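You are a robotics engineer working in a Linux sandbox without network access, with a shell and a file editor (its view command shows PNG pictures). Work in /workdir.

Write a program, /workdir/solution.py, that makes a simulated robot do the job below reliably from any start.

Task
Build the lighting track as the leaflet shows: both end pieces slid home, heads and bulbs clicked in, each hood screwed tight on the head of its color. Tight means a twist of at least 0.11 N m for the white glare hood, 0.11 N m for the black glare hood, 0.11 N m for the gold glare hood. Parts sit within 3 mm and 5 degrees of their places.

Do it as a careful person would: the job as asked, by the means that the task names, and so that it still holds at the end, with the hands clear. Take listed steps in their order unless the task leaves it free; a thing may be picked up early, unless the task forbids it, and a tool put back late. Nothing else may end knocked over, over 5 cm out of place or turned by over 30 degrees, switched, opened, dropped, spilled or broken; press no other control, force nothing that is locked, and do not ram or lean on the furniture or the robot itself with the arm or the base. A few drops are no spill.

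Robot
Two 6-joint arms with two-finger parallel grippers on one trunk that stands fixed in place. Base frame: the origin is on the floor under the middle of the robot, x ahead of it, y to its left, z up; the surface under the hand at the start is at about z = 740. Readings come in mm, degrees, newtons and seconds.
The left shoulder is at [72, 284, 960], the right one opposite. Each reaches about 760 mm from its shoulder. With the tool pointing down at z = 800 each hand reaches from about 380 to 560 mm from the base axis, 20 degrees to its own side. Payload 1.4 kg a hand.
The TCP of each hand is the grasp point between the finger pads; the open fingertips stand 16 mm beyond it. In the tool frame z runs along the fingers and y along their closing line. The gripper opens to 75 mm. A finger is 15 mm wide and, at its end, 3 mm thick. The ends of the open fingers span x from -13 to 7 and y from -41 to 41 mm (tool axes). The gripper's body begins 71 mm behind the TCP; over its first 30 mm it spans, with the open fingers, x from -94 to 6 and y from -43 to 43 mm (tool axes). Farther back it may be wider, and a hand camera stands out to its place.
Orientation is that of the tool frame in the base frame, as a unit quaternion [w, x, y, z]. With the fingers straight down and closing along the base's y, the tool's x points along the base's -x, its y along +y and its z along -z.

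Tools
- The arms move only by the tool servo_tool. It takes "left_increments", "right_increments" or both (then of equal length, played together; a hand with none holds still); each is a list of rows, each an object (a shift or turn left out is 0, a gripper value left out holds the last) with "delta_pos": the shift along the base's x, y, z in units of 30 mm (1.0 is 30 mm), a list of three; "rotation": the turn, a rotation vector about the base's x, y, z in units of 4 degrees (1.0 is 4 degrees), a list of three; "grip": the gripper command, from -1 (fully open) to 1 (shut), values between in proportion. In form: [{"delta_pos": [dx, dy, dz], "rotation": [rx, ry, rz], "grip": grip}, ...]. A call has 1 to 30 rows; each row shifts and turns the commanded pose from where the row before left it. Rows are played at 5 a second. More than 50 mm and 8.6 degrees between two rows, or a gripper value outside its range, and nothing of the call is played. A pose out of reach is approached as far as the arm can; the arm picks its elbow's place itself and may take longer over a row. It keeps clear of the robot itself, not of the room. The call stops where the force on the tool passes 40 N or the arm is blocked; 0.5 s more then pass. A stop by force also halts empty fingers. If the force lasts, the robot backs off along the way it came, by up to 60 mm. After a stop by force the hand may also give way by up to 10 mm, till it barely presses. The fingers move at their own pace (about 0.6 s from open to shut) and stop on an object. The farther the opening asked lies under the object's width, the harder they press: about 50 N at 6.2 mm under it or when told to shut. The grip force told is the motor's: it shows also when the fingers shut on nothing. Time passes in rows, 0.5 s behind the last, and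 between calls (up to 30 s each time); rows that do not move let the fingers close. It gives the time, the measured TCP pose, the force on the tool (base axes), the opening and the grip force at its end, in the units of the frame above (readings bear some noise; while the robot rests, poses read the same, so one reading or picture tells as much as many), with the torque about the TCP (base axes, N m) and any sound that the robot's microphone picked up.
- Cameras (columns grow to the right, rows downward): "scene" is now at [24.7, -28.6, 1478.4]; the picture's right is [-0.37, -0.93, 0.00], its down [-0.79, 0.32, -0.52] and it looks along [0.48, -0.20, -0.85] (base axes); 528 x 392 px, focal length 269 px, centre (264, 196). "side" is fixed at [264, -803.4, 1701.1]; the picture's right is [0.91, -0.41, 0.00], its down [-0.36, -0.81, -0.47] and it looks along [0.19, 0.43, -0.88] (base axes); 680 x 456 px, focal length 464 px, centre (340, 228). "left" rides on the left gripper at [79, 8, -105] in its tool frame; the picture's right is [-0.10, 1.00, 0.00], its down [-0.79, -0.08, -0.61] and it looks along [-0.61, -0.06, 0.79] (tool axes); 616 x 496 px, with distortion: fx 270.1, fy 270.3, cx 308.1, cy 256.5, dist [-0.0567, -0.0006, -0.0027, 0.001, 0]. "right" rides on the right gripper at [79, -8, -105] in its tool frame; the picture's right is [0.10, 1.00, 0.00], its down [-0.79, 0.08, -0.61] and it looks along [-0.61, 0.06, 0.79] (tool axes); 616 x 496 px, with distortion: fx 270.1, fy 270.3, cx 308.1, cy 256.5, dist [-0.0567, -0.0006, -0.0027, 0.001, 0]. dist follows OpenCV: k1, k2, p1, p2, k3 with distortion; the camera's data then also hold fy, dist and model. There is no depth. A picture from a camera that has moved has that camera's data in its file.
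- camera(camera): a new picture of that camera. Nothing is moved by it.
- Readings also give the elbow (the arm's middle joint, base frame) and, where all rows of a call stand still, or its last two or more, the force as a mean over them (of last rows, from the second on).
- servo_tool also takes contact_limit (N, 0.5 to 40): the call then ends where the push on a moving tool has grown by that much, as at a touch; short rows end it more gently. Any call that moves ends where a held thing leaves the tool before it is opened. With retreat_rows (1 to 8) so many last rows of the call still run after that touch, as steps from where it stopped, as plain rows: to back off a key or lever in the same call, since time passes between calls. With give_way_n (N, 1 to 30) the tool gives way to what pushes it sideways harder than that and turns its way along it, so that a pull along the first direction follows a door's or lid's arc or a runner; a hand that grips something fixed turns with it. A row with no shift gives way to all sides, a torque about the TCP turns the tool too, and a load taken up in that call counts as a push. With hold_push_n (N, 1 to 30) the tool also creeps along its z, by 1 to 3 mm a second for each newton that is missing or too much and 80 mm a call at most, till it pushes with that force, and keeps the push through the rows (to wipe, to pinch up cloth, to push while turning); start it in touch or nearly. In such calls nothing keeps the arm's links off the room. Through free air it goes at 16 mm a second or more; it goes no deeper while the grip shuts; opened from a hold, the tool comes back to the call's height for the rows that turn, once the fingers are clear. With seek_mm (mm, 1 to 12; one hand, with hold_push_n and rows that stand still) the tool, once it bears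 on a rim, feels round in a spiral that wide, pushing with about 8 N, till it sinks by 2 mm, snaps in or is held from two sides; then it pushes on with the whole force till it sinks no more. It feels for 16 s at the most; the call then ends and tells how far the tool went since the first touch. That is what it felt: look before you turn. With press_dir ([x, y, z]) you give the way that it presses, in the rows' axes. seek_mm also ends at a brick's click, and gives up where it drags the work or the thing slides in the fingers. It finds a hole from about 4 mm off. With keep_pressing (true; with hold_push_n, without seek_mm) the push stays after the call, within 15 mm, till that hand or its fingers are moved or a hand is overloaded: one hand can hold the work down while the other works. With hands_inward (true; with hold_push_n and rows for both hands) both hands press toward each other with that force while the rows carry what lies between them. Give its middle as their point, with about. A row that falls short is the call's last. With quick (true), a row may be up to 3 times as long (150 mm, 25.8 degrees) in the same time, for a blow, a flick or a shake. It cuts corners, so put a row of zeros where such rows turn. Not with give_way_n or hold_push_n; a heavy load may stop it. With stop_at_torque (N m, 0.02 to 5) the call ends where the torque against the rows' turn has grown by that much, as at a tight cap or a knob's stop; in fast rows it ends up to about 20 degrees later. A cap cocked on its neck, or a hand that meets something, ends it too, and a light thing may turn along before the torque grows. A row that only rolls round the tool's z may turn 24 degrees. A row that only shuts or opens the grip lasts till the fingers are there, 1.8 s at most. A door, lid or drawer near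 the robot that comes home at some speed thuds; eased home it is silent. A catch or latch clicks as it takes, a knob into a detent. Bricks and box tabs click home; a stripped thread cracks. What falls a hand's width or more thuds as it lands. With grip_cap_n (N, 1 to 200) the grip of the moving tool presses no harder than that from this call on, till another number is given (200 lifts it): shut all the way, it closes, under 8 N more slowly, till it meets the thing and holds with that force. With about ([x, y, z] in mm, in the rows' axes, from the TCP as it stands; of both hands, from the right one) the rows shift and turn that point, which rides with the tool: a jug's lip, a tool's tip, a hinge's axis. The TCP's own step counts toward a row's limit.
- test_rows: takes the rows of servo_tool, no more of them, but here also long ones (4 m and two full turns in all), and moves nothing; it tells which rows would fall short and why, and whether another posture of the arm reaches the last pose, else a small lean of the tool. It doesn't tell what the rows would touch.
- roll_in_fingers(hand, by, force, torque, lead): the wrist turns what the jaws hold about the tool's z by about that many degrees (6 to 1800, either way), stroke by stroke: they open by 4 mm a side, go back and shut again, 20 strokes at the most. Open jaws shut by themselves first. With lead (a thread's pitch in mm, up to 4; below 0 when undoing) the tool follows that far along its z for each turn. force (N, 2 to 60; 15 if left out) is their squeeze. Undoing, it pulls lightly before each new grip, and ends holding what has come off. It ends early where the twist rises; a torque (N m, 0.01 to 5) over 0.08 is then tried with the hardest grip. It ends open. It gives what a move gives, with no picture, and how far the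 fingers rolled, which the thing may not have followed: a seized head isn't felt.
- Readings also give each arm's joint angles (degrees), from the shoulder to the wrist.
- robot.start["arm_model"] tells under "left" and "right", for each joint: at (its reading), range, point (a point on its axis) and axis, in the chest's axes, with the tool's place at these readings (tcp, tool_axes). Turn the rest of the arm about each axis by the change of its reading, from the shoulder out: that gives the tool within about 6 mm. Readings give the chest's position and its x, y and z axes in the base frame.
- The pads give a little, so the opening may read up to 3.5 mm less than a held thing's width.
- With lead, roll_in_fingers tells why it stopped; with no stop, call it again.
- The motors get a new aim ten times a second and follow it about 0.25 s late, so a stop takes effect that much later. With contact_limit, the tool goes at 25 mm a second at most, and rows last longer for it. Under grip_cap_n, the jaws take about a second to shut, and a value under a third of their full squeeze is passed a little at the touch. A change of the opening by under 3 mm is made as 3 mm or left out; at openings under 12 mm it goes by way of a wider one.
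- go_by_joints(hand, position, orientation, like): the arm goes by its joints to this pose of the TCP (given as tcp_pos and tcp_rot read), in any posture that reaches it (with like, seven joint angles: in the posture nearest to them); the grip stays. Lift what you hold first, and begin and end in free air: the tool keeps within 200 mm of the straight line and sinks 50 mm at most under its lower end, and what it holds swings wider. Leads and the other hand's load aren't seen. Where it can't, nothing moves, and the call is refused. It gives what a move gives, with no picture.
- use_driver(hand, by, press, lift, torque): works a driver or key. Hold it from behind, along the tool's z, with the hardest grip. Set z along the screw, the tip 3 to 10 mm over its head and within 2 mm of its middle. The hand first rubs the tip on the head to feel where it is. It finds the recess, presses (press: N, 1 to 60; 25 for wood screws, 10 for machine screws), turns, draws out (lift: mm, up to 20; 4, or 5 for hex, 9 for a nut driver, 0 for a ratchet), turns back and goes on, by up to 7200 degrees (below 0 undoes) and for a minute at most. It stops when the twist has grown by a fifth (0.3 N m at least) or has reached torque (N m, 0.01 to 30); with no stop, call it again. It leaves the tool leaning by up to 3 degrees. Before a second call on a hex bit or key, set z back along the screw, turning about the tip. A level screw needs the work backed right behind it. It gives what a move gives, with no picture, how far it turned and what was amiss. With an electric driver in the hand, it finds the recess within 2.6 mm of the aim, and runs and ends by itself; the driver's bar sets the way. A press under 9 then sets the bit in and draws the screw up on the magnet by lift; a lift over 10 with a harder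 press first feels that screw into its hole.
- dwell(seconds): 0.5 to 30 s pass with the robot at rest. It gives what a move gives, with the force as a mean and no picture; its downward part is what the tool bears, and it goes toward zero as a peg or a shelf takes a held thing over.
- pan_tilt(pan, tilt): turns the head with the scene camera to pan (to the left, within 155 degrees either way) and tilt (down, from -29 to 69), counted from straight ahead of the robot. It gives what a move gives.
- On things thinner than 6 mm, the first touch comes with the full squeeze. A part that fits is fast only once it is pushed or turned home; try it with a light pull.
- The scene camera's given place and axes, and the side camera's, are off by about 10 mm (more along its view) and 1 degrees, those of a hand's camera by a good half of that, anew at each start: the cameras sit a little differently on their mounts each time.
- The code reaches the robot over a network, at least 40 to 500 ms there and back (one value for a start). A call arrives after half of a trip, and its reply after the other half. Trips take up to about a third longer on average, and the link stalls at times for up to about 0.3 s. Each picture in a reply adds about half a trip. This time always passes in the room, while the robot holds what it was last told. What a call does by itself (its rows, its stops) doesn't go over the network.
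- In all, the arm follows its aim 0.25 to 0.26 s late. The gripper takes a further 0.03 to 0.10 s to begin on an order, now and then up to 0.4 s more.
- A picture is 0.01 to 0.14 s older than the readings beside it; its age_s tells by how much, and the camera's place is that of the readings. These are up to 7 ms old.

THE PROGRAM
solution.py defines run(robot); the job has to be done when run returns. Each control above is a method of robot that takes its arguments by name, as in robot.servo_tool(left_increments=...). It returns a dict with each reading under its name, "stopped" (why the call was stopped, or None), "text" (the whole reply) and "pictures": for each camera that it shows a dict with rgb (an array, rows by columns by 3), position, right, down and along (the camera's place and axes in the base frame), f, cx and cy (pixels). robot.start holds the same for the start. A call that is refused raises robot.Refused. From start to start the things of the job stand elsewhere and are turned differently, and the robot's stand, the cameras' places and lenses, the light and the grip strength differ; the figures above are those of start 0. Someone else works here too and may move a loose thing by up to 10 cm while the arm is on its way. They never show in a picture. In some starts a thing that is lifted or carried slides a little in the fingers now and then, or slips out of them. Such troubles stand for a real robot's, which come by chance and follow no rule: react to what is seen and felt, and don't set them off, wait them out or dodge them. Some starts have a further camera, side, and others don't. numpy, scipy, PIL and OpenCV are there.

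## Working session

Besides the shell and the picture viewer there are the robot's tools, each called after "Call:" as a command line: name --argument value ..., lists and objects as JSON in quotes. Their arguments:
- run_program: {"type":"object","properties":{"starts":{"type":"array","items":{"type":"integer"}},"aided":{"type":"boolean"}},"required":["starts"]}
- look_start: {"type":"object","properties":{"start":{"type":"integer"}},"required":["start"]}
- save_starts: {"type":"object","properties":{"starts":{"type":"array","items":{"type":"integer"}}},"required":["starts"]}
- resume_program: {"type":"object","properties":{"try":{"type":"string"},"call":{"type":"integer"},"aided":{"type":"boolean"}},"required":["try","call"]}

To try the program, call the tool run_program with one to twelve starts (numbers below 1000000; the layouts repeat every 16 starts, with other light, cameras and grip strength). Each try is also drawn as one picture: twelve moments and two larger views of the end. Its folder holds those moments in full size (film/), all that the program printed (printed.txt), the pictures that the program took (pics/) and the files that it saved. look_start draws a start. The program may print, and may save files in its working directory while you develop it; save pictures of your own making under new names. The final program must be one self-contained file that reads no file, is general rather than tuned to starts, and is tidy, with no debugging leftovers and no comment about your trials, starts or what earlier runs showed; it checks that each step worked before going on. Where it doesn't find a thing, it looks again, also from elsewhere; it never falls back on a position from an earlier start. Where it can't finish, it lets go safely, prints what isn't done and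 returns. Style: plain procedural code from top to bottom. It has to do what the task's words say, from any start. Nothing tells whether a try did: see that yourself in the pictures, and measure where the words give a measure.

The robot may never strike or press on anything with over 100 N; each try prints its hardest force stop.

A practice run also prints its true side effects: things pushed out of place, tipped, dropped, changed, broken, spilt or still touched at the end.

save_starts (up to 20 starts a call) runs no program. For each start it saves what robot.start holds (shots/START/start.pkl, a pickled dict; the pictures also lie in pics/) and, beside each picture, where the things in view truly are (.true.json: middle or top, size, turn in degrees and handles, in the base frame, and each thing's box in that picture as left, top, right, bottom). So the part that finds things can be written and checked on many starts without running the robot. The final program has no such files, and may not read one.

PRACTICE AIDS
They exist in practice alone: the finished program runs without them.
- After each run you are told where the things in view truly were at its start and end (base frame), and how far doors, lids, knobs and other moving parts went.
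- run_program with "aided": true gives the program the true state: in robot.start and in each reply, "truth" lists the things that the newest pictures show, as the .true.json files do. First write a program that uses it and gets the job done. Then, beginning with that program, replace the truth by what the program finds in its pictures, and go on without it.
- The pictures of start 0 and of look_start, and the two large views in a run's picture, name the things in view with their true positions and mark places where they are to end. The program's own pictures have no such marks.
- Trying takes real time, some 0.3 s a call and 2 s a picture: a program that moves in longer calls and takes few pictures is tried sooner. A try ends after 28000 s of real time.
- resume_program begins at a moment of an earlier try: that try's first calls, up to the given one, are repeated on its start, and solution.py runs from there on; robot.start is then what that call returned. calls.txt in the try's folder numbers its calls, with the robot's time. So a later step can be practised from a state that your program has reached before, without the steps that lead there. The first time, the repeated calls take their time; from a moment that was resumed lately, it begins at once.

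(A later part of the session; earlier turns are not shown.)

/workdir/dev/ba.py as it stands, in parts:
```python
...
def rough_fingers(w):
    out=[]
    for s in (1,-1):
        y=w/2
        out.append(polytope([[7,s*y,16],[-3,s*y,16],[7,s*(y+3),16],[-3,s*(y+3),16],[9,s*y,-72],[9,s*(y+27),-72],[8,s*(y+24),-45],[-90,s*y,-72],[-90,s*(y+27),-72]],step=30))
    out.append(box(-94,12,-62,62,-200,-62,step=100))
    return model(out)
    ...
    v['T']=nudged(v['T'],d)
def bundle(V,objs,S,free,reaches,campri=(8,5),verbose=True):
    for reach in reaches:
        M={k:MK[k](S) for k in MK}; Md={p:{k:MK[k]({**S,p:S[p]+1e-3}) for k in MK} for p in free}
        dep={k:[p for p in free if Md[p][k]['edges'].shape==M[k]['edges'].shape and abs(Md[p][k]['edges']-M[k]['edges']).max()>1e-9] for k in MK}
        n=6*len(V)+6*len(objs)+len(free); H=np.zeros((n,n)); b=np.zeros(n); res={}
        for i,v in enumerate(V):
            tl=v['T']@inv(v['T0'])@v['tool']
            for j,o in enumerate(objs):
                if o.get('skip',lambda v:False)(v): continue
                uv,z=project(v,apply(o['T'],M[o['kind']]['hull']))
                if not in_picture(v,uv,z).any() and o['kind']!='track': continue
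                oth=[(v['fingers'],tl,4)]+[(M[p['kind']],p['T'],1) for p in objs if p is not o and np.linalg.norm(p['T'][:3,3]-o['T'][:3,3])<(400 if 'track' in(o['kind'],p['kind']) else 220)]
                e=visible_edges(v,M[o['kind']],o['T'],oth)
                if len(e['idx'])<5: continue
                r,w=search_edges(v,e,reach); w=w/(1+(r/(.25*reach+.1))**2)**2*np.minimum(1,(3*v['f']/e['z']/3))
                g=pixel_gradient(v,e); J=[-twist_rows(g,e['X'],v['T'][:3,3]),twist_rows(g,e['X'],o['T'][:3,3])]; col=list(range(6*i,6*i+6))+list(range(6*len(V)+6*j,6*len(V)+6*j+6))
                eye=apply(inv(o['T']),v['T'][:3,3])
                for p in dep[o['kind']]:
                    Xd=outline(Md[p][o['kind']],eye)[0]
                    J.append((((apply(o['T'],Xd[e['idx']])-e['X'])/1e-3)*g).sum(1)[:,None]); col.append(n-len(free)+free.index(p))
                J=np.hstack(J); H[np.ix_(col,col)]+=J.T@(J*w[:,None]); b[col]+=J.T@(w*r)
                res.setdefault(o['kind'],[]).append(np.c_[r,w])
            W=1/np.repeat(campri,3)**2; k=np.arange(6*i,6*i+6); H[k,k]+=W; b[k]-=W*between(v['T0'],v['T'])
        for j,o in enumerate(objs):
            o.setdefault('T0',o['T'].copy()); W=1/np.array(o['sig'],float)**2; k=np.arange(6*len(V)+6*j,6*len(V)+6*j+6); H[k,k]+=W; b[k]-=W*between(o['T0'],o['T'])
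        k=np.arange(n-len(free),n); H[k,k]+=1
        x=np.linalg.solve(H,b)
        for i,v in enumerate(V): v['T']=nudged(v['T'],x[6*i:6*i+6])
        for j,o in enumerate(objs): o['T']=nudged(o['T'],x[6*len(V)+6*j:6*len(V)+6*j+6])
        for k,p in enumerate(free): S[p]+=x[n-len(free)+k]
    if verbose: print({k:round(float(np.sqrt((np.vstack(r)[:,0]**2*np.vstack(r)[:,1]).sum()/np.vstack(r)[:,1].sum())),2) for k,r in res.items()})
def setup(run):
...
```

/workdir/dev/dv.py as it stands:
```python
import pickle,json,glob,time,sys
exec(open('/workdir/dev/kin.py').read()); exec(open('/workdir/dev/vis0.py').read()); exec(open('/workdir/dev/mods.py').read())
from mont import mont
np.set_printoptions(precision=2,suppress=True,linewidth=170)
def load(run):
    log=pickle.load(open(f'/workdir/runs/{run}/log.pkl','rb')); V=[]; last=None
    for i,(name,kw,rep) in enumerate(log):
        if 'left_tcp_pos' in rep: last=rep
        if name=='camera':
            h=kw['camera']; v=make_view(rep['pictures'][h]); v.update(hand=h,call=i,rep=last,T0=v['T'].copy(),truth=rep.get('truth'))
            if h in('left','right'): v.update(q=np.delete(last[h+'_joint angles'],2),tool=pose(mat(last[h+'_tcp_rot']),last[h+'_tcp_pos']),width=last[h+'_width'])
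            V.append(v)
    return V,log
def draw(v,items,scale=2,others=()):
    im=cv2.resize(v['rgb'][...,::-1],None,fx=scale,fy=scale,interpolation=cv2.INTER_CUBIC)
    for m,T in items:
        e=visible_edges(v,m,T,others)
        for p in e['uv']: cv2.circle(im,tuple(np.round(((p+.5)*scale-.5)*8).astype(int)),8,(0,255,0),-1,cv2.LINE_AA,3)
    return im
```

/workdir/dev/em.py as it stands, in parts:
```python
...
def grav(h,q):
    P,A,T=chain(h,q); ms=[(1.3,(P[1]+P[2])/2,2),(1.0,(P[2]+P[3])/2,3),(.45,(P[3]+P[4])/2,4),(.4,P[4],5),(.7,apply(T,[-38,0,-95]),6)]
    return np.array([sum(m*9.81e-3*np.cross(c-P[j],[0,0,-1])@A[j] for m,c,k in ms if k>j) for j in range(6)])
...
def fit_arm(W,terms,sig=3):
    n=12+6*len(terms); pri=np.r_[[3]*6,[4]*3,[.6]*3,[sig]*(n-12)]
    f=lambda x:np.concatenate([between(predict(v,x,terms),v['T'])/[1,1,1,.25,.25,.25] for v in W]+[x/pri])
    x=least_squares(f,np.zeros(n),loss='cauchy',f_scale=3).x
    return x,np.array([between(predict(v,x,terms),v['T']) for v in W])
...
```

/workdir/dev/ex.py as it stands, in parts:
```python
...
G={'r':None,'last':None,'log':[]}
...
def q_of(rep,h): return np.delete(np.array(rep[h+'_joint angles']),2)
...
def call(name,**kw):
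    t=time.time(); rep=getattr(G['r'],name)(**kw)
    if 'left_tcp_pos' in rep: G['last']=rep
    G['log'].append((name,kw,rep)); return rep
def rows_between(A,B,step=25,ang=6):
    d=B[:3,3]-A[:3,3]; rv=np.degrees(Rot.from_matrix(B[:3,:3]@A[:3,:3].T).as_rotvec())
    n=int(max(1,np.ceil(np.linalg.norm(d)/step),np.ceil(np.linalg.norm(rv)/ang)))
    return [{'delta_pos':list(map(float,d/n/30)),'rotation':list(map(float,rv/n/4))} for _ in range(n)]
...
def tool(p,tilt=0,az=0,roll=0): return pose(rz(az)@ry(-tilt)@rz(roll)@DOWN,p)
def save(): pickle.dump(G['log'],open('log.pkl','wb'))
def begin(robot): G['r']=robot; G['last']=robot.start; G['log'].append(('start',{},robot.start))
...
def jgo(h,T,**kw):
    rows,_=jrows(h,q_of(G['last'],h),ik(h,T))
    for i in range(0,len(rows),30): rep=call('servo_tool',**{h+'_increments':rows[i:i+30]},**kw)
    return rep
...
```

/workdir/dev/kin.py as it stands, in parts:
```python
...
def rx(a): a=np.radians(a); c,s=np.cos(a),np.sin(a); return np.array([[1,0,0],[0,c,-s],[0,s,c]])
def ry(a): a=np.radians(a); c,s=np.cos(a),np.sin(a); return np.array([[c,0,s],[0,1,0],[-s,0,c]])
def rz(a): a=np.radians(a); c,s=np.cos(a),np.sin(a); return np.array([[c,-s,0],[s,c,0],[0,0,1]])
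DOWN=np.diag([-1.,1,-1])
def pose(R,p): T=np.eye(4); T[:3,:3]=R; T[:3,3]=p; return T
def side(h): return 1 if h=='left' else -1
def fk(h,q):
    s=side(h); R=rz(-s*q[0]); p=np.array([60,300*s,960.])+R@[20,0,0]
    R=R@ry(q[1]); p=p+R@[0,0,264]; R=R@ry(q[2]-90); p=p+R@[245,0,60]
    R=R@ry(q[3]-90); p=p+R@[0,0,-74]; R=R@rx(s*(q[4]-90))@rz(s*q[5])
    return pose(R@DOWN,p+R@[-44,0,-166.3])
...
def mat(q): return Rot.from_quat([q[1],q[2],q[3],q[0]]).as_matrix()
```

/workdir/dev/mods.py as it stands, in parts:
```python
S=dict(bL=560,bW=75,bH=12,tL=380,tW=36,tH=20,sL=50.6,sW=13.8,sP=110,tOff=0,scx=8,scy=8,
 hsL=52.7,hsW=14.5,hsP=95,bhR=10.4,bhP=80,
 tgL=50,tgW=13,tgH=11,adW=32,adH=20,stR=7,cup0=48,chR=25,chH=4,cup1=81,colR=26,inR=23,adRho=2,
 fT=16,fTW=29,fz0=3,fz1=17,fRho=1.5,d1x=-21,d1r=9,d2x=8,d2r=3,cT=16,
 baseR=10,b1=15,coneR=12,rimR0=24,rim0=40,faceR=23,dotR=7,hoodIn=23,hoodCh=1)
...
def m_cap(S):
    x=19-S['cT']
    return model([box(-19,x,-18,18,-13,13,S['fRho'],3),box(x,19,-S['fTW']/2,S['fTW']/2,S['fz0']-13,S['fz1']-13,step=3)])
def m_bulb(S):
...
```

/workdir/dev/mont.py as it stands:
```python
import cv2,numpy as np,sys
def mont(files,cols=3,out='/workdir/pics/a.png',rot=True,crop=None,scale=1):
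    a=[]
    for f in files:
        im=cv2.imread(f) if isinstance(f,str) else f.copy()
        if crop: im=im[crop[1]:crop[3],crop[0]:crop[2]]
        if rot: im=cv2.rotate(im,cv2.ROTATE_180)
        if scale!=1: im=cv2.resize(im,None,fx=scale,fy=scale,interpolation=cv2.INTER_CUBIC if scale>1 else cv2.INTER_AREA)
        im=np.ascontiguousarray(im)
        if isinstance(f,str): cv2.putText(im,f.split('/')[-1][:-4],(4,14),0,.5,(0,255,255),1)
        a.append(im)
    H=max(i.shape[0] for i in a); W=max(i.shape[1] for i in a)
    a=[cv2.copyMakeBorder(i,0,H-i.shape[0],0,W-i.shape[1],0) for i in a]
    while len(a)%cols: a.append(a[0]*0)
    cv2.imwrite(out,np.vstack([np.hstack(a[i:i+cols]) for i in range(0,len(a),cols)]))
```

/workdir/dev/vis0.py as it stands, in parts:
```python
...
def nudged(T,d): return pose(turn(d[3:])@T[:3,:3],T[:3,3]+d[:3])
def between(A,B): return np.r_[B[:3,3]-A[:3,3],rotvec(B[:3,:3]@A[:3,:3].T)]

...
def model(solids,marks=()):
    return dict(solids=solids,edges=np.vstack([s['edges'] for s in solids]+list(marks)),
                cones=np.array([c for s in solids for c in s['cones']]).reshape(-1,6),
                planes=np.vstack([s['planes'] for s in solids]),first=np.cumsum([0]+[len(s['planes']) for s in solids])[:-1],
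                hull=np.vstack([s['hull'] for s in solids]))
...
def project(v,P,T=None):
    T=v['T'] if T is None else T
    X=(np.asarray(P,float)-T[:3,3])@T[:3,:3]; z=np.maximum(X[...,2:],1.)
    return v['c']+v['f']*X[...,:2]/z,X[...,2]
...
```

View /workdir/pics/a.png

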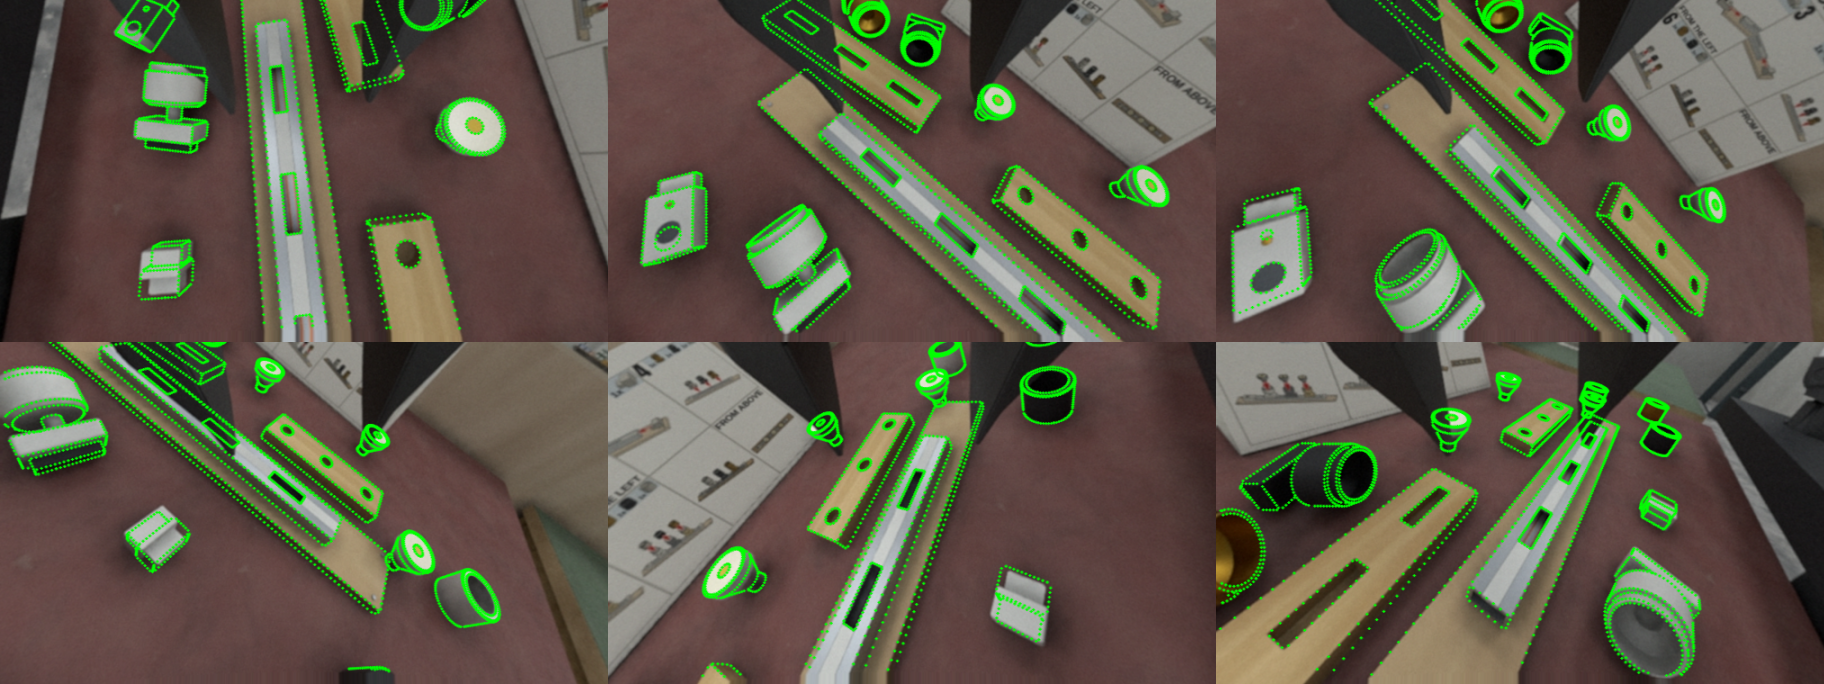

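```bash
cd /workdir/dev; python3 - <<'E'
import re
s=open('mods.py').read()
s=s.replace("""    x=19-S['cT']
    return model([box(-19,x,-18,18,-13,13,S['fRho'],3),box(x,19,""","""    x=-19+S['cT']
    return model([box(x,19,-18,18,-13,13,S['fRho'],3),box(-19,x,""")
open('mods.py','w').write(s)
s=open('ba.py').read()
s=s.replace("n=6*len(V)+6*len(objs)+len(free); H","n=6*len(V)+6*len(objs)+len(free)+8; K0=n-len(free)-8; H")
s=s.replace("                J=np.hstack(J);","""                if intr:
                    xy=(e['uv']-v['c'])/v['f']; rn=(xy*e['n']).sum(1)
                    J.append(np.c_[rn,e['n'],e['n'][:,1]*xy[:,1]]); col+=list(K0+4*(v['hand']=='right')+np.arange(4))
                J=np.hstack(J);""")
s=s.replace("verbose=True):","verbose=True,intr=False):").replace("k=np.arange(n-len(free),n); H[k,k]+=1","k=np.arange(n-len(free)-8,n); H[k,k]+=1; H[K0+3,K0+3]+=1e9; H[K0+7,K0+7]+=1e9")
s=s.replace("        for i,v in enumerate(V): v['T']=nudged(v['T'],x[6*i:6*i+6])","""        for i,v in enumerate(V):
            v['T']=nudged(v['T'],x[6*i:6*i+6]); k=K0+4*(v['hand']=='right'); v['f']+=x[k]; v['c']=v['c']+x[k+1:k+3]""")
open('ba.py','w').write(s)
s=open('em.py').read()
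s=s.replace("x=least_squares(f,np.zeros(n),loss='cauchy',f_scale=3).x","x=least_squares(f,np.zeros(n)).x; x=least_squares(f,x,loss='soft_l1',f_scale=2).x")
open('em.py','w').write(s)
E
cat > em2.py <<'E'
exec(open('/workdir/dev/em.py').read())
for run in sys.argv[1:]:
    V,objs,log=setup(run); V=V[:22]+V[27:49]
    D,OT=pickle.load(open(f'/tmp/{run}.pkl','rb'))
    for v,d in zip(V,D): v.update(d)
    for o,T in zip(objs,OT):
        if o['kind']!='cap': o['T']=T
    use=[o for o in objs if o['kind']!='head' and o.get('t',{}).get('tilt',0)==0]
    bundle(V,use,S,[],[4,3,3,2,2,2,2],intr=True); print(run,V[0]['f'],V[0]['c']-[29.5,24.5],V[-1]['f'],V[-1]['c']-[29.5,24.5])
    pickle.dump(([{k:v[k] for k in ['hand','q','T','T0','tool','g','sg','dir','call','f','c']} for v in V],[o['T'] for o in objs]),open(f'/tmp/{run}b.pkl','wb'))
    for h in ['left','right']:
        W=[v for v in V if v['hand']==h]
        for terms in [[],['g','sg','dir']]:
            x,r=fit_arm(W,terms); print(h,terms,'med',np.median(abs(r),0),'max',abs(r).max(0))
E
(python3 em2.py 005_start3 > /tmp/o1 & python3 em2.py 005_start6 005_start19 > /tmp/o2; wait); cat /tmp/o1 /tmp/o2
```

```text
{'cap': 0.33, 'bulb': 0.31, 'bulb block': 0.19, 'head block': 0.19, 'track': 0.18, 'feed': 0.34, 'hood': 0.35}
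005_start3 270.4926167817408 [307.7  256.62] 271.15708317509797 [308.2 256.8]
left [] med [1.2  1.98 1.1  0.22 0.19 0.08] max [7.46 8.46 5.11 0.75 0.65 0.49]
left ['g', 'sg', 'dir'] med [0.79 1.58 0.82 0.19 0.17 0.17] max [7.34 8.7  3.08 0.84 0.58 0.64]
right [] med [0.68 0.63 1.15 0.14 0.1  0.2 ] max [2.16 2.28 2.65 0.36 0.54 0.79]
right ['g', 'sg', 'dir'] med [0.39 0.61 0.8  0.11 0.11 0.14] max [2.17 2.45 2.45 0.28 0.28 0.55]
{'feed': 0.28, 'bulb': 0.31, 'head block': 0.16, 'bulb block': 0.16, 'track': 0.18, 'cap': 0.35, 'hood': 0.3}
005_start6 270.955049108071 [308.28 257.14] 270.4526023268292 [307.91 256.31]
left [] med [0.75 1.23 0.98 0.31 0.2  0.18] max [4.52 2.97 7.49 0.87 1.48 0.46]
left ['g', 'sg', 'dir'] med [0.62 1.06 0.5  0.25 0.13 0.13] max [4.08 3.59 7.31 0.89 1.7  0.36]
right [] med [0.65 0.72 0.54 0.12 0.08 0.13] max [2.33 2.06 2.24 0.57 0.66 0.29]
right ['g', 'sg', 'dir'] med [0.52 0.69 0.33 0.08 0.09 0.1 ] max [1.9  1.82 1.73 0.5  0.43 0.27]
{'cap': 0.31, 'bulb': 0.31, 'bulb block': 0.16, 'head block': 0.16, 'track': 0.17, 'feed': 0.32, 'hood': 0.32}
005_start19 270.1312375997744 [307.81 256.42] 270.5451191209337 [308.15 256.37]
left [] med [0.93 1.73 1.1  0.18 0.21 0.08] max [9.23 8.88 4.56 0.57 1.81 0.4 ]
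left ['g', 'sg', 'dir'] med [0.95 1.2  0.69 0.15 0.15 0.22] max [9.45 9.46 2.8  0.89 1.12 0.37]
right [] med [0.98 0.82 0.99 0.12 0.09 0.19] max [2.94 1.75 2.68 0.46 0.71 0.63]
right ['g', 'sg', 'dir'] med [0.84 0.8  0.65 0.08 0.12 0.16] max [2.56 1.57 2.69 0.22 0.29 0.34]
```

```bash
cd /workdir/dev; cat > em3.py <<'E'
exec(open('/workdir/dev/em.py').read())
def fk2(h,q,L):
    s=side(h); R=rz(-s*q[0]); p=np.array([60,300*s,960.])+R@([20,0,0]+L[0])
    R=R@ry(q[1]); p=p+R@([0,0,264]+L[1]); R=R@ry(q[2]-90); p=p+R@([245,0,60]+L[2])
    R=R@ry(q[3]-90); p=p+R@([0,0,-74]+L[3]); R=R@rx(s*(q[4]-90)); p=p+R@L[4]; R=R@rz(s*q[5])
    return pose(R@DOWN,p+R@[-44,0,-166.3])
def pred(v,x,terms):
    dq=x[:6].copy(); k=12; L=np.zeros((5,3)); B=np.eye(4)
    for t in terms:
        if t=='L': L=x[k:k+15].reshape(5,3); k+=15
        elif t=='B': B=pose(np.eye(3),[60,300*side(v['hand']),920]); B=nudged(B,x[k:k+6])@inv(B); k+=6
        else: dq=dq+x[k:k+6]*v[t]; k+=6
    return B@fk2(v['hand'],v['q']+dq,L)@nudged(v['M'],x[6:12])
def fit2(W,terms):
    n=12+sum(15 if t=='L' else 6 for t in terms); pri=np.r_[[5]*6,[8]*3,[1]*3,[8]*(n-12)]
    f=lambda x:np.concatenate([between(pred(v,x,terms),v['T'])/[1,1,1,.2,.2,.2] for v in W]+[x/pri])
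    x=least_squares(f,np.zeros(n)).x
    return x,np.array([between(pred(v,x,terms),v['T']) for v in W])
def getW(run,h):
    D,OT=pickle.load(open(f'/tmp/{run}b.pkl','rb')); W=[v for v in D if v['hand']==h]
    for v in W: v['M']=inv(v['tool'])@v['T0']; v['lin']=np.radians(v['q']-[0,30,90,50,90,0]); v['sin']=np.sin(np.radians(v['q'])); v['cos']=np.cos(np.radians(v['q'])); v['sin2']=np.sin(np.radians(2*v['q'])); v['cos2']=np.cos(np.radians(2*v['q']))
    return W
if __name__=='__main__':
  for run in ['005_start3','005_start6']:
    for h in ['left','right']:
        W=getW(run,h)
        print(run,h,'fk check',abs(np.array([between(fk(h,v['q']),v['tool']) for v in W])).max(0))
        for terms in [[],['B'],['L'],['lin'],['g'],['sg'],['dir'],['sin','cos'],['sin2','cos2']]:
            x,r=fit2(W,terms); print('  ',terms,r.std(0))
E
python3 em3.py
```

```text
005_start3 left fk check [0.42 0.6  0.38 0.09 0.13 0.15]
   [] [2.18 3.09 2.21 0.28 0.28 0.17]
   ['B'] [0.49 1.1  0.57 0.18 0.11 0.15]
   ['L'] [1.61 2.57 0.7  0.21 0.15 0.16]
   ['lin'] [1.43 2.48 1.46 0.32 0.27 0.32]
   ['g'] [2.03 3.16 1.43 0.33 0.28 0.16]
   ['sg'] [2.11 3.06 2.19 0.32 0.23 0.16]
   ['dir'] [1.98 2.9  1.92 0.3  0.25 0.23]
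   ['sin', 'cos'] [1.52 2.47 1.35 0.31 0.23 0.32]
   ['sin2', 'cos2'] [1.6  2.46 1.34 0.32 0.23 0.31]
005_start3 right fk check [0.43 0.45 0.65 0.09 0.15 0.17]
   [] [1.11 0.95 1.38 0.2  0.15 0.27]
   ['B'] [0.62 0.69 0.56 0.16 0.09 0.15]
   ['L'] [1.12 1.04 0.67 0.19 0.12 0.27]
   ['lin'] [1.07 0.95 1.46 0.18 0.14 0.25]
   ['g'] [1.11 0.93 1.38 0.16 0.13 0.25]
   ['sg'] [1.05 0.95 1.35 0.18 0.11 0.25]
   ['dir'] [1.01 0.97 1.34 0.17 0.16 0.23]
   ['sin', 'cos'] [1.09 0.96 1.44 0.19 0.13 0.24]
   ['sin2', 'cos2'] [1.15 0.9  1.38 0.2  0.14 0.25]
005_start6 left fk check [0.52 0.55 0.64 0.09 0.14 0.14]
   [] [1.42 1.52 2.41 0.36 0.41 0.22]
   ['B'] [1.45 0.88 2.12 0.26 0.34 0.17]
   ['L'] [1.59 1.32 1.68 0.3  0.36 0.22]
   ['lin'] [1.46 1.38 2.38 0.3  0.4  0.19]
   ['g'] [1.35 1.73 2.05 0.33 0.41 0.19]
   ['sg'] [1.4  1.52 2.42 0.36 0.39 0.18]
   ['dir'] [1.46 1.42 2.35 0.34 0.4  0.23]
   ['sin', 'cos'] [1.57 1.43 2.21 0.3  0.3  0.2 ]
   ['sin2', 'cos2'] [1.55 1.44 2.23 0.31 0.3  0.21]
005_start6 right fk check [0.69 0.47 0.52 0.1  0.12 0.1 ]
   [] [0.87 0.9  0.88 0.2  0.19 0.15]
   ['B'] [0.64 0.75 0.68 0.19 0.16 0.13]
   ['L'] [0.66 0.9  0.7  0.2  0.18 0.15]
   ['lin'] [0.69 0.71 0.77 0.16 0.18 0.17]
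   ['g'] [0.74 0.92 0.69 0.17 0.16 0.14]
   ['sg'] [0.84 0.88 0.93 0.19 0.17 0.14]
   ['dir'] [0.84 0.82 0.92 0.18 0.16 0.13]
   ['sin', 'cos'] [0.7  0.72 0.73 0.16 0.16 0.16]
   ['sin2', 'cos2'] [0.68 0.69 0.74 0.16 0.16 0.18]
```

```bash
cd /workdir/dev; cat > em4.py <<'E'
__name__='x'
exec(open('/workdir/dev/em3.py').read())
for run in ['005_start3','005_start19','005_start6']:
    for h in ['left','right']:
        W=getW(run,h)
        x,r=fit2(W,['B','dir']); keep=np.linalg.norm(r/[1,1,1,.2,.2,.2],axis=1)<4.5; print(run,h,'drop',np.nonzero(~keep)[0]); W=[v for v,k in zip(W,keep) if k]
        print('  ',' | '.join(f"{'+'.join(t)} {np.sqrt((fit2(W,t)[1]**2/[1,1,1,.04,.04,.04]).mean()):.2f}" for t in [['B'],['B','L'],['B','lin'],['B','g'],['B','sg'],['B','dir'],['B','g','sg']]))
        x,r=fit2(W,['B','g','dir']); print('  ',r.std(0)); print('   q',x[:6],'cam',x[6:12],'B',x[12:18],'\n   g',x[18:24],'dir',x[24:])
E
python3 em4.py
```

```text
005_start3 left drop [20]
   B 0.61 | B+L 0.60 | B+lin 0.56 | B+g 0.55 | B+sg 0.55 | B+dir 0.52 | B+g+sg 0.54
   [0.46 0.52 0.35 0.07 0.08 0.13]
   q [-0.02  0.4   0.11 -3.68 -0.93 -3.65] cam [ 1.84 -0.73  4.2   0.64  0.15  0.16] B [-14.42   0.28   2.52  -0.11  -0.9    0.05] 
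   g [ 0.    0.04 -0.01  0.34  1.15  0.75] dir [-0.02 -0.05  0.    0.   -0.12 -0.05]
005_start3 right drop []
   B 0.66 | B+L 0.64 | B+lin 0.64 | B+g 0.61 | B+sg 0.59 | B+dir 0.56 | B+g+sg 0.58
   [0.46 0.66 0.4  0.07 0.08 0.13]
   q [ 0.01  0.54 -0.83  1.09 -0.7   3.37] cam [-7.02  1.98 -2.18 -0.03  0.45  0.1 ] B [ 5.51 -3.88 -1.57 -0.19 -1.2   0.03] 
   g [0.   0.03 0.17 0.3  0.72 4.35] dir [-0.08 -0.05  0.06  0.04 -0.1  -0.01]
005_start19 left drop [12 20]
   B 0.57 | B+L 0.54 | B+lin 0.54 | B+g 0.51 | B+sg 0.53 | B+dir 0.48 | B+g+sg 0.51
   [0.4  0.56 0.42 0.08 0.06 0.1 ]
   q [-0.01  0.2  -0.11 -3.72 -0.84 -3.01] cam [ 5.2   8.42 -5.65  0.1   0.26 -0.13] B [-13.86   0.03   2.3   -0.06  -0.88   0.03] 
   g [0.   0.04 0.07 0.27 1.05 1.98] dir [-0.02 -0.07  0.   -0.01 -0.11 -0.05]
005_start19 right drop []
   B 0.68 | B+L 0.67 | B+lin 0.66 | B+g 0.61 | B+sg 0.59 | B+dir 0.55 | B+g+sg 0.58
   [0.55 0.66 0.39 0.07 0.09 0.12]
   q [ 0.01  0.5  -0.88  1.07 -0.64  4.07] cam [ 0.86  1.75  1.23 -0.19 -0.52  0.09] B [ 4.66 -4.31 -2.17 -0.08 -1.12  0.03] 
   g [-0.    0.03  0.18  0.33  0.68  2.79] dir [-0.08 -0.07  0.   -0.03 -0.13 -0.03]
005_start6 left drop [ 3 20]
   B 0.68 | B+L 0.65 | B+lin 0.58 | B+g 0.58 | B+sg 0.60 | B+dir 0.57 | B+g+sg 0.58
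   [0.5  0.62 0.49 0.07 0.08 0.12]
   q [ 0.15  1.04  0.25 -1.77  1.55 -1.25] cam [-0.6  -6.03  7.16  0.11  0.23  0.28] B [-4.71 -1.3   1.82 -0.15 -1.78 -0.38] 
   g [-0.    0.04  0.03  0.46  0.87  3.3 ] dir [ 0.02 -0.07 -0.04 -0.01 -0.13 -0.08]
005_start6 right drop []
   B 0.75 | B+L 0.71 | B+lin 0.68 | B+g 0.65 | B+sg 0.69 | B+dir 0.62 | B+g+sg 0.65
   [0.48 0.64 0.71 0.09 0.12 0.12]
   q [-0.09  0.15 -0.43 -0.43 -0.97  0.89] cam [-3.44 -0.11 -3.29  0.28 -0.17  0.04] B [-2.07 -0.86 -0.36  0.11 -0.87 -0.24] 
   g [0.   0.04 0.13 0.18 1.25 2.85] dir [-0.08 -0.06 -0.05 -0.11 -0.08 -0.04]
```

```bash
cd /workdir/dev
cat > e1.py <<'E'
def step(qa,qb):
    kw={}
    for h in qa:
        A,B=fk(h,qa[h]),fk(h,qb[h]); kw[h+'_increments']=rows_between(A,B,45,8)[:1]
    return call('servo_tool',**kw)
def run(robot):
    begin(robot)
    jgo('left',tool([430,200,850],0,0)); jgo('right',tool([600,-200,880],35,0))
    call('dwell',seconds=3)
    q={h:q_of(G['last'],h) for h in ['left','right']}; rec=[]
    seq=[.3]*12+[-.3]*16+[0]*3+[.3]*12+[0,0,-2,0,2,0,-1,1,-1,1,-3,.15,.15,.15,-.15,-.15,-.15,-.15,-.15,-.15]
    for d in seq:
        qn={h:q[h]+d*np.array([1,1,-1,1,1,1]) for h in q}
        rep=step(q,qn); q=qn; rec.append((d,{h:q[h] for h in q},rep))
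    pickle.dump(rec,open('rec.pkl','wb'))
    save()
E
cat kin.py ex.py e1.py > ../solution.py
```

```text
(no output)
```

Call:
run_program --starts '[3]' --aided true

```text
start 3: the program ran to its end; ended at 62 s after 66 calls; force stops 0; side effects: none; picture: runs/006_start3/film.png
truly, at the start (base frame, mm): power feed middle [254.0, 302.0, 753.0], turned 58.0 degrees; end cap middle [286.0, 26.0, 753.0], turned 87.0 degrees; white track head middle [297.0, 178.0, 766.0], turned 166.0 degrees; black track head middle [613.0, 266.0, 766.0], turned -64.0 degrees; gold track head middle [587.0, 369.0, 766.0], turned -33.0 degrees; spot bulb middle [451.0, -222.0, 765.0], turned -29.0 degrees; spot bulb middle [626.0, -115.0, 765.0], turned -33.0 degrees; spot bulb middle [582.0, 114.0, 765.0], turned -58.0 degrees; white glare hood middle [466.0, -326.0, 763.0], turned -136.0 degrees; black glare hood middle [288.0, -210.0, 763.0], turned 10.0 degrees; gold glare hood middle [307.0, -399.0, 763.0], turned -38.0 degrees; bulb block middle [508.0, -65.0, 751.0], turned -90.0 degrees; head block middle [503.0, 317.0, 751.0], turned -85.0 degrees
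truly, at the end (base frame, mm): power feed middle [254.0, 302.0, 753.0], turned 58.0 degrees; end cap middle [286.0, 26.0, 753.0], turned 87.0 degrees; white track head middle [297.0, 178.0, 766.0], turned 166.0 degrees; black track head middle [613.0, 266.0, 766.0], turned -64.0 degrees; gold track head middle [587.0, 369.0, 766.0], turned -33.0 degrees; spot bulb middle [451.0, -222.0, 765.0], turned -29.0 degrees; spot bulb middle [626.0, -115.0, 765.0], turned -33.0 degrees; spot bulb middle [582.0, 114.0, 765.0], turned -58.0 degrees; white glare hood middle [466.0, -326.0, 763.0], turned -136.0 degrees; black glare hood middle [288.0, -210.0, 763.0], turned 10.0 degrees; gold glare hood middle [307.0, -399.0, 763.0], turned -38.0 degrees; head block middle [503.0, 317.0, 751.0], turned -85.0 degrees; bulb block middle [508.0, -65.0, 751.0], turned -90.0 degrees; leaflet middle [789.0, 69.0, 873.0], turned -94.0 degrees
```

```bash
cd /workdir/dev; python3 -c "import matplotlib" ; cat > plot.py <<'E'
import cv2,numpy as np
def plot(panels,cols=3,out='/workdir/pics/a.png',size=(600,300)):
    ims=[];C=[(0,0,0),(0,0,220),(0,150,0),(220,0,0),(0,150,220),(200,0,200)]
    for title,series in panels:
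        im=np.full((size[1],size[0],3),255,np.uint8)
        series=[(np.arange(len(s)),np.asarray(s)) if not isinstance(s,tuple) else s for s in series]
        X=np.concatenate([s[0] for s in series]);Y=np.concatenate([s[1] for s in series]); x0,x1,y0,y1=X.min(),X.max()+1e-9,Y.min(),Y.max()+1e-9
        f=lambda x,y:(int(45+(x-x0)/(x1-x0)*(size[0]-55)),int(size[1]-20-(y-y0)/(y1-y0)*(size[1]-40)))
        for t in np.linspace(y0,y1,5): cv2.line(im,f(x0,t),f(x1,t),(220,220,220)); cv2.putText(im,f'{t:.2f}',(0,f(x0,t)[1]),0,.35,(0,0,0))
        for t in np.linspace(x0,x1,6): cv2.putText(im,f'{t:.1f}',(f(t,y0)[0]-15,size[1]-4),0,.35,(0,0,0))
        for k,(x,y) in enumerate(series):
            P=np.array([f(a,b) for a,b in zip(x,y)]); cv2.polylines(im,[P],False,C[k%6],1,cv2.LINE_AA)
            for p in P: cv2.circle(im,tuple(map(int,p)),2,C[k%6],-1)
        cv2.putText(im,title,(60,14),0,.5,(0,0,0)); ims.append(im)
    while len(ims)%cols: ims.append(ims[0]*0+255)
    cv2.imwrite(out,np.vstack([np.hstack(ims[i:i+cols]) for i in range(0,len(ims),cols)]))
E
python3 - <<'E'
exec(open('dv.py').read()); from plot import plot
rec=pickle.load(open('../runs/006_start3/rec.pkl','rb')); P=[]
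for h in ['left','right']:
    c=np.array([r[1][h] for r in rec]); m=np.array([np.delete(r[2][h+'_joint angles'],2) for r in rec])
    for j in range(6): P.append((f'{h} j{j+1}',[c[:,j],m[:,j]]))
plot(P,size=(520,220))
E
```

```text
Traceback (most recent call last):
  File "<string>", line 1, in <module>
    import matplotlib
ModuleNotFoundError: No module named 'matplotlib'
```

View /workdir/pics/a.png

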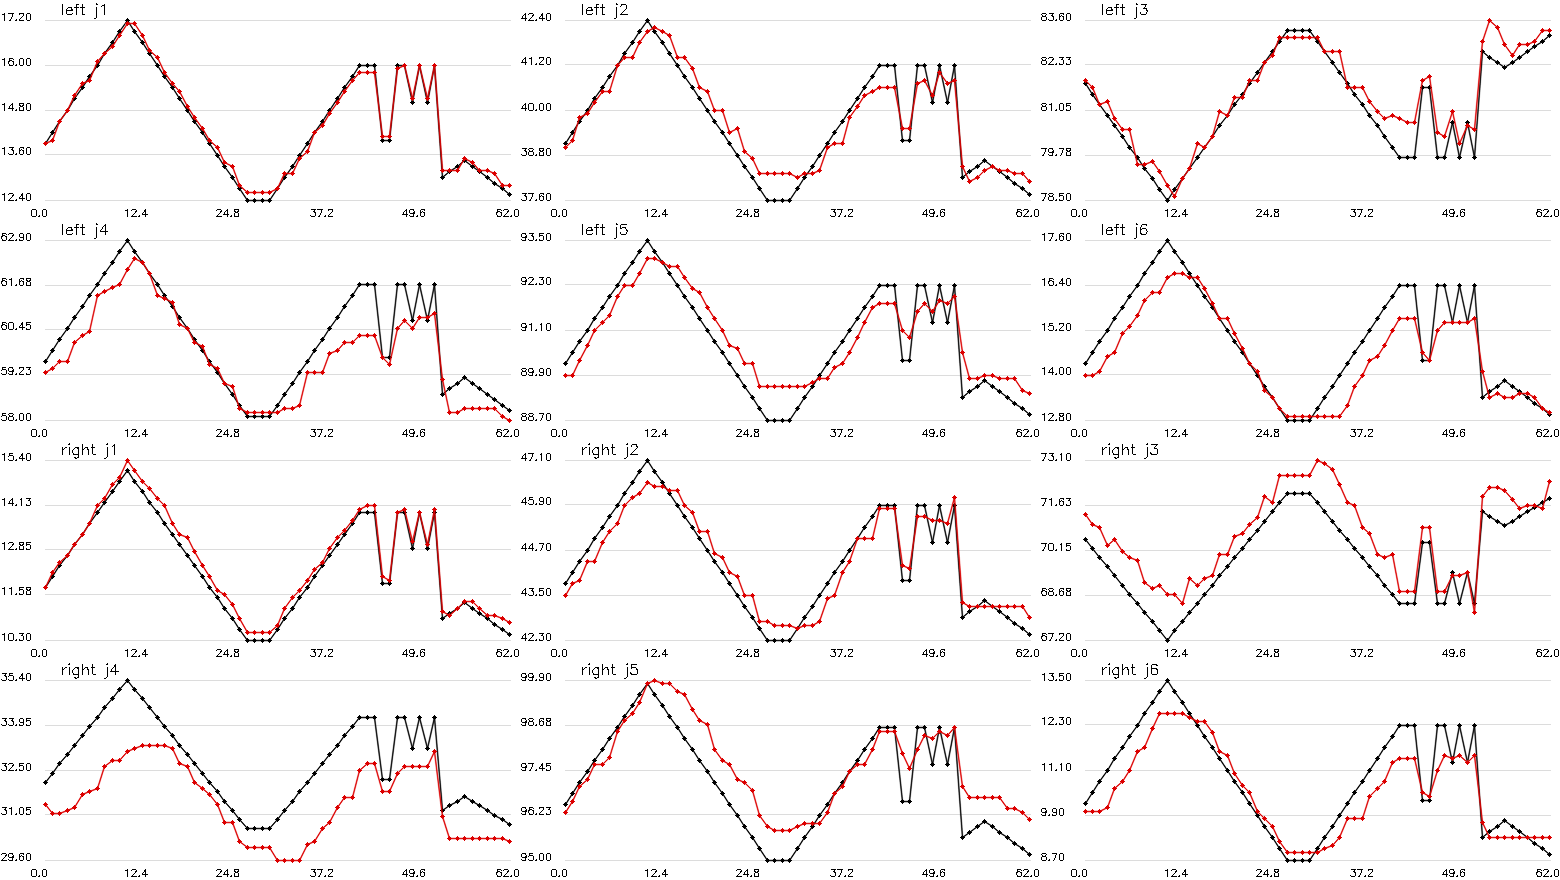

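```bash
cd /workdir/dev; python3 - <<'E'
exec(open('dv.py').read()); from plot import plot
rec=pickle.load(open('../runs/006_start3/rec.pkl','rb')); P=[]
for h in ['left','right']:
    c=np.array([fk(h,r[1][h])[:3,3] for r in rec]); m=np.array([r[2][h+'_tcp_pos'] for r in rec]); F=np.array([r[2][h+'_contact_force'] for r in rec])
    e=np.array([between(fk(h,r[1][h]),pose(mat(r[2][h+'_tcp_rot']),r[2][h+'_tcp_pos'])) for r in rec])
    P+=[(h+' cmd xyz',list((c-c[0]).T)),(h+' err xyz',list((m-c).T)),(h+' rot err',list(e[:,3:].T)),(h+' F',list(F.T))]
plot(P,cols=4,size=(470,280))
print(rec[5][2]['text'][:100]); print([k for k in rec[5][2]])
E
```

```text
time: 13.0
left_tcp_pos: [428.7, 190.3, 846.2]
left_tcp_rot: [-0.008, 0.004, 1.0, 0.014]
left_contac
['stopped', 'text', 'time', 'left_tcp_pos', 'left_tcp_rot', 'left_contact_force', 'left_ft_torque', 'left_width', 'left_finger_force', 'left_joint angles', 'left_elbow', 'right_tcp_pos', 'right_tcp_rot', 'right_contact_force', 'right_ft_torque', 'right_width', 'right_finger_force', 'right_joint angles', 'right_elbow', "left joints allow a turn about the tool's z of", "right joints allow a turn about the tool's z of", 'chest position', 'chest axes', 'head pan, tilt', 'truth', 'pictures']
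```

View /workdir/pics/a.png

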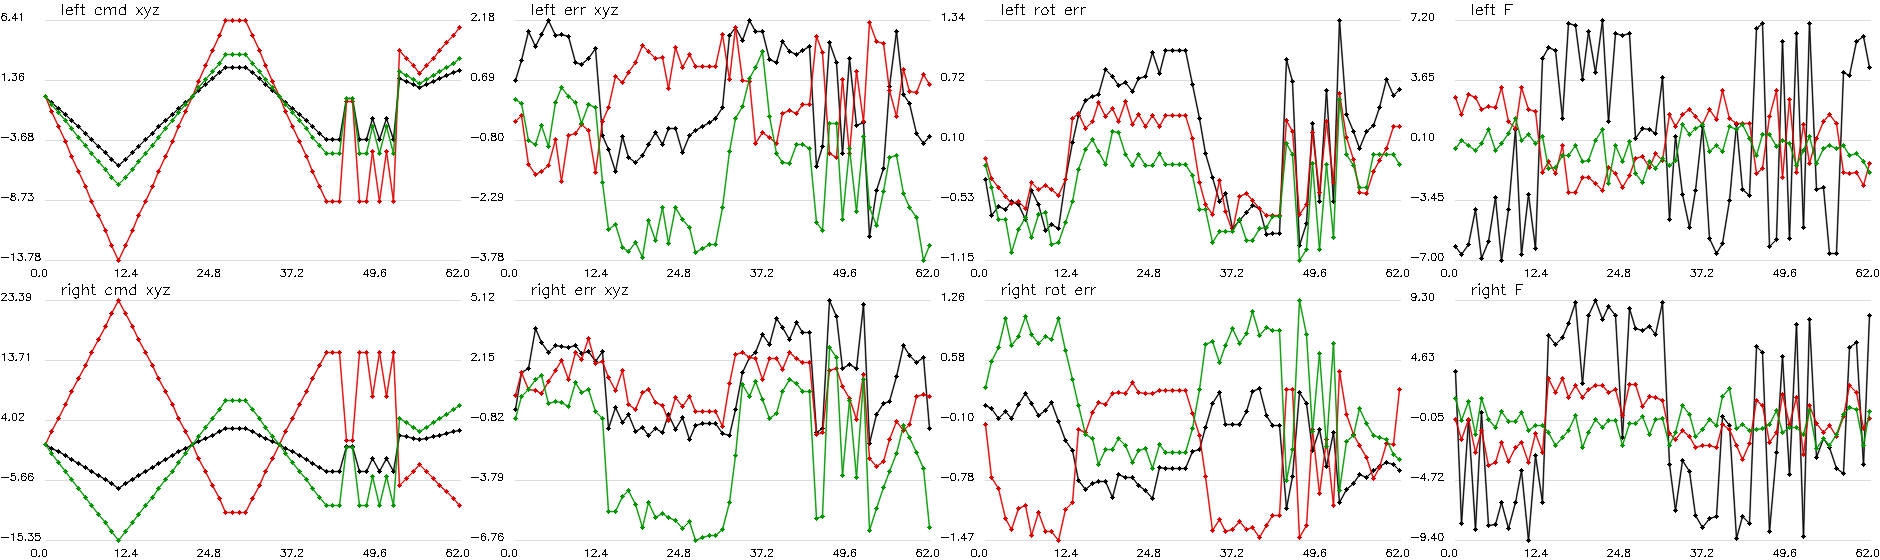

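```bash
cd /workdir/dev
cat > sh1.py <<'E'
__name__='x'
exec(open('/workdir/dev/em3.py').read())
run='005_start3'
V,objs,log=setup(run); V=V[:22]+V[27:49]
D,OT=pickle.load(open(f'/tmp/{run}b.pkl','rb'))
for o,T in zip(objs,OT): o['T']=T
V4,log4=load('004_start3'); V4=V4[6:]
for v in V4: v['fingers']=rough_fingers(75)
for v,d in zip(V,D): v['g']=d['g']
for v in V4: v['g']=grav(v['hand'],v['q'])
for h in ['left','right']:
    W=getW(run,h); x,r=fit2(W,['B','g'])
    for v in V+V4:
        if v['hand']==h: v['M']=inv(v['tool'])@v['T0']; T=pred(v,x,['B','g']); v['tool']=T@inv(v['M']); v['T']=T; v['T0']=T.copy()
for v in V4: v['r4']=1
feed=[o for o in objs if o['kind']=='feed'][0]; feed['skip']=lambda v:'r4' in v
objs.append(dict(name='feed2',kind='feed',T=pose(rz(57),[325,294,753]),sig=feed['sig'],skip=lambda v:'r4' not in v or v['call']<33))
for o in objs:
    o.pop('T0',None)
    if o['kind'] in('cap','feed','bulb','hood'): o['sig']=[.3,.3,.01,.01,.01,.5]
A=V[::2]+V4
bundle(A,objs,S,[],[4,3],campri=(.3,.1))
fr='tgL tgW tgH adW adH stR cup0 chR chH cup1 colR inR fT fTW fz0 fz1 d1x d1r d2x d2r cT baseR b1 coneR rimR0 rim0 faceR dotR hoodIn hoodCh'.split()
bundle(A,objs,S,fr,[6,6,5,5,4,4,3,3,2.5,2,2],campri=(.3,.1)); print({k:round(float(S[k]),1) for k in fr})
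for o in objs:
    if o['kind']=='head': print(o['T'][:3,3],np.degrees(np.arccos(o['T'][2,2])))
pickle.dump((A,[{k:v for k,v in o.items() if k!='skip'} for o in objs],S),open('/tmp/sh1.pkl','wb'))
M={k:MK[k](S) for k in MK}; ims=[]
for call,name in [(24,'white track'),(27,'white track'),(30,'white track'),(36,'feed2'),(57,'cap'),(60,'cap'),(48,'spot'),(54,'gold glare')]:
    v=min(V4,key=lambda v:abs(v['call']-call)); o=[o for o in objs if name in o['name']][0]
    im=draw(v,[(M[o['kind']],o['T'])],3); c=(project(v,o['T'][:3,3])[0]*3).astype(int); ims.append(im[max(0,c[1]-240):c[1]+240,max(0,c[0]-240):c[0]+240])
mont(ims,cols=4)
print([v['call'] for v in V4])
E
python3 sh1.py
```

```text
{'cap': 0.49, 'head': 0.54, 'bulb': 0.54, 'bulb block': 0.35, 'head block': 0.33, 'track': 0.31, 'feed': 0.57, 'hood': 0.52}
{'cap': 0.31, 'head': 0.31, 'bulb': 0.21, 'bulb block': 0.21, 'head block': 0.21, 'track': 0.19, 'feed': 0.3, 'hood': 0.35}
{'tgL': 49.9, 'tgW': 11.7, 'tgH': 10.5, 'adW': 32.2, 'adH': 20.4, 'stR': 7.0, 'cup0': 48.4, 'chR': 24.8, 'chH': 4.0, 'cup1': 80.6, 'colR': 24.5, 'inR': 24.0, 'fT': 15.7, 'fTW': 28.5, 'fz0': 4.7, 'fz1': 15.6, 'd1x': -16.1, 'd1r': 8.9, 'd2x': 8.1, 'd2r': 3.0, 'cT': 15.9, 'baseR': 9.1, 'b1': 14.2, 'coneR': 9.5, 'rimR0': 25.0, 'rim0': 36.1, 'faceR': 25.1, 'dotR': 6.7, 'hoodIn': 22.2, 'hoodCh': 0.4}
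[297.15 178.04 766.23] 74.22599239458441
[612.65 266.43 765.43] 74.6265261796419
[586.97 369.15 765.75] 74.77571375330557
[24, 27, 30, 33, 36, 39, 42, 45, 49, 52, 55, 58, 61]
```

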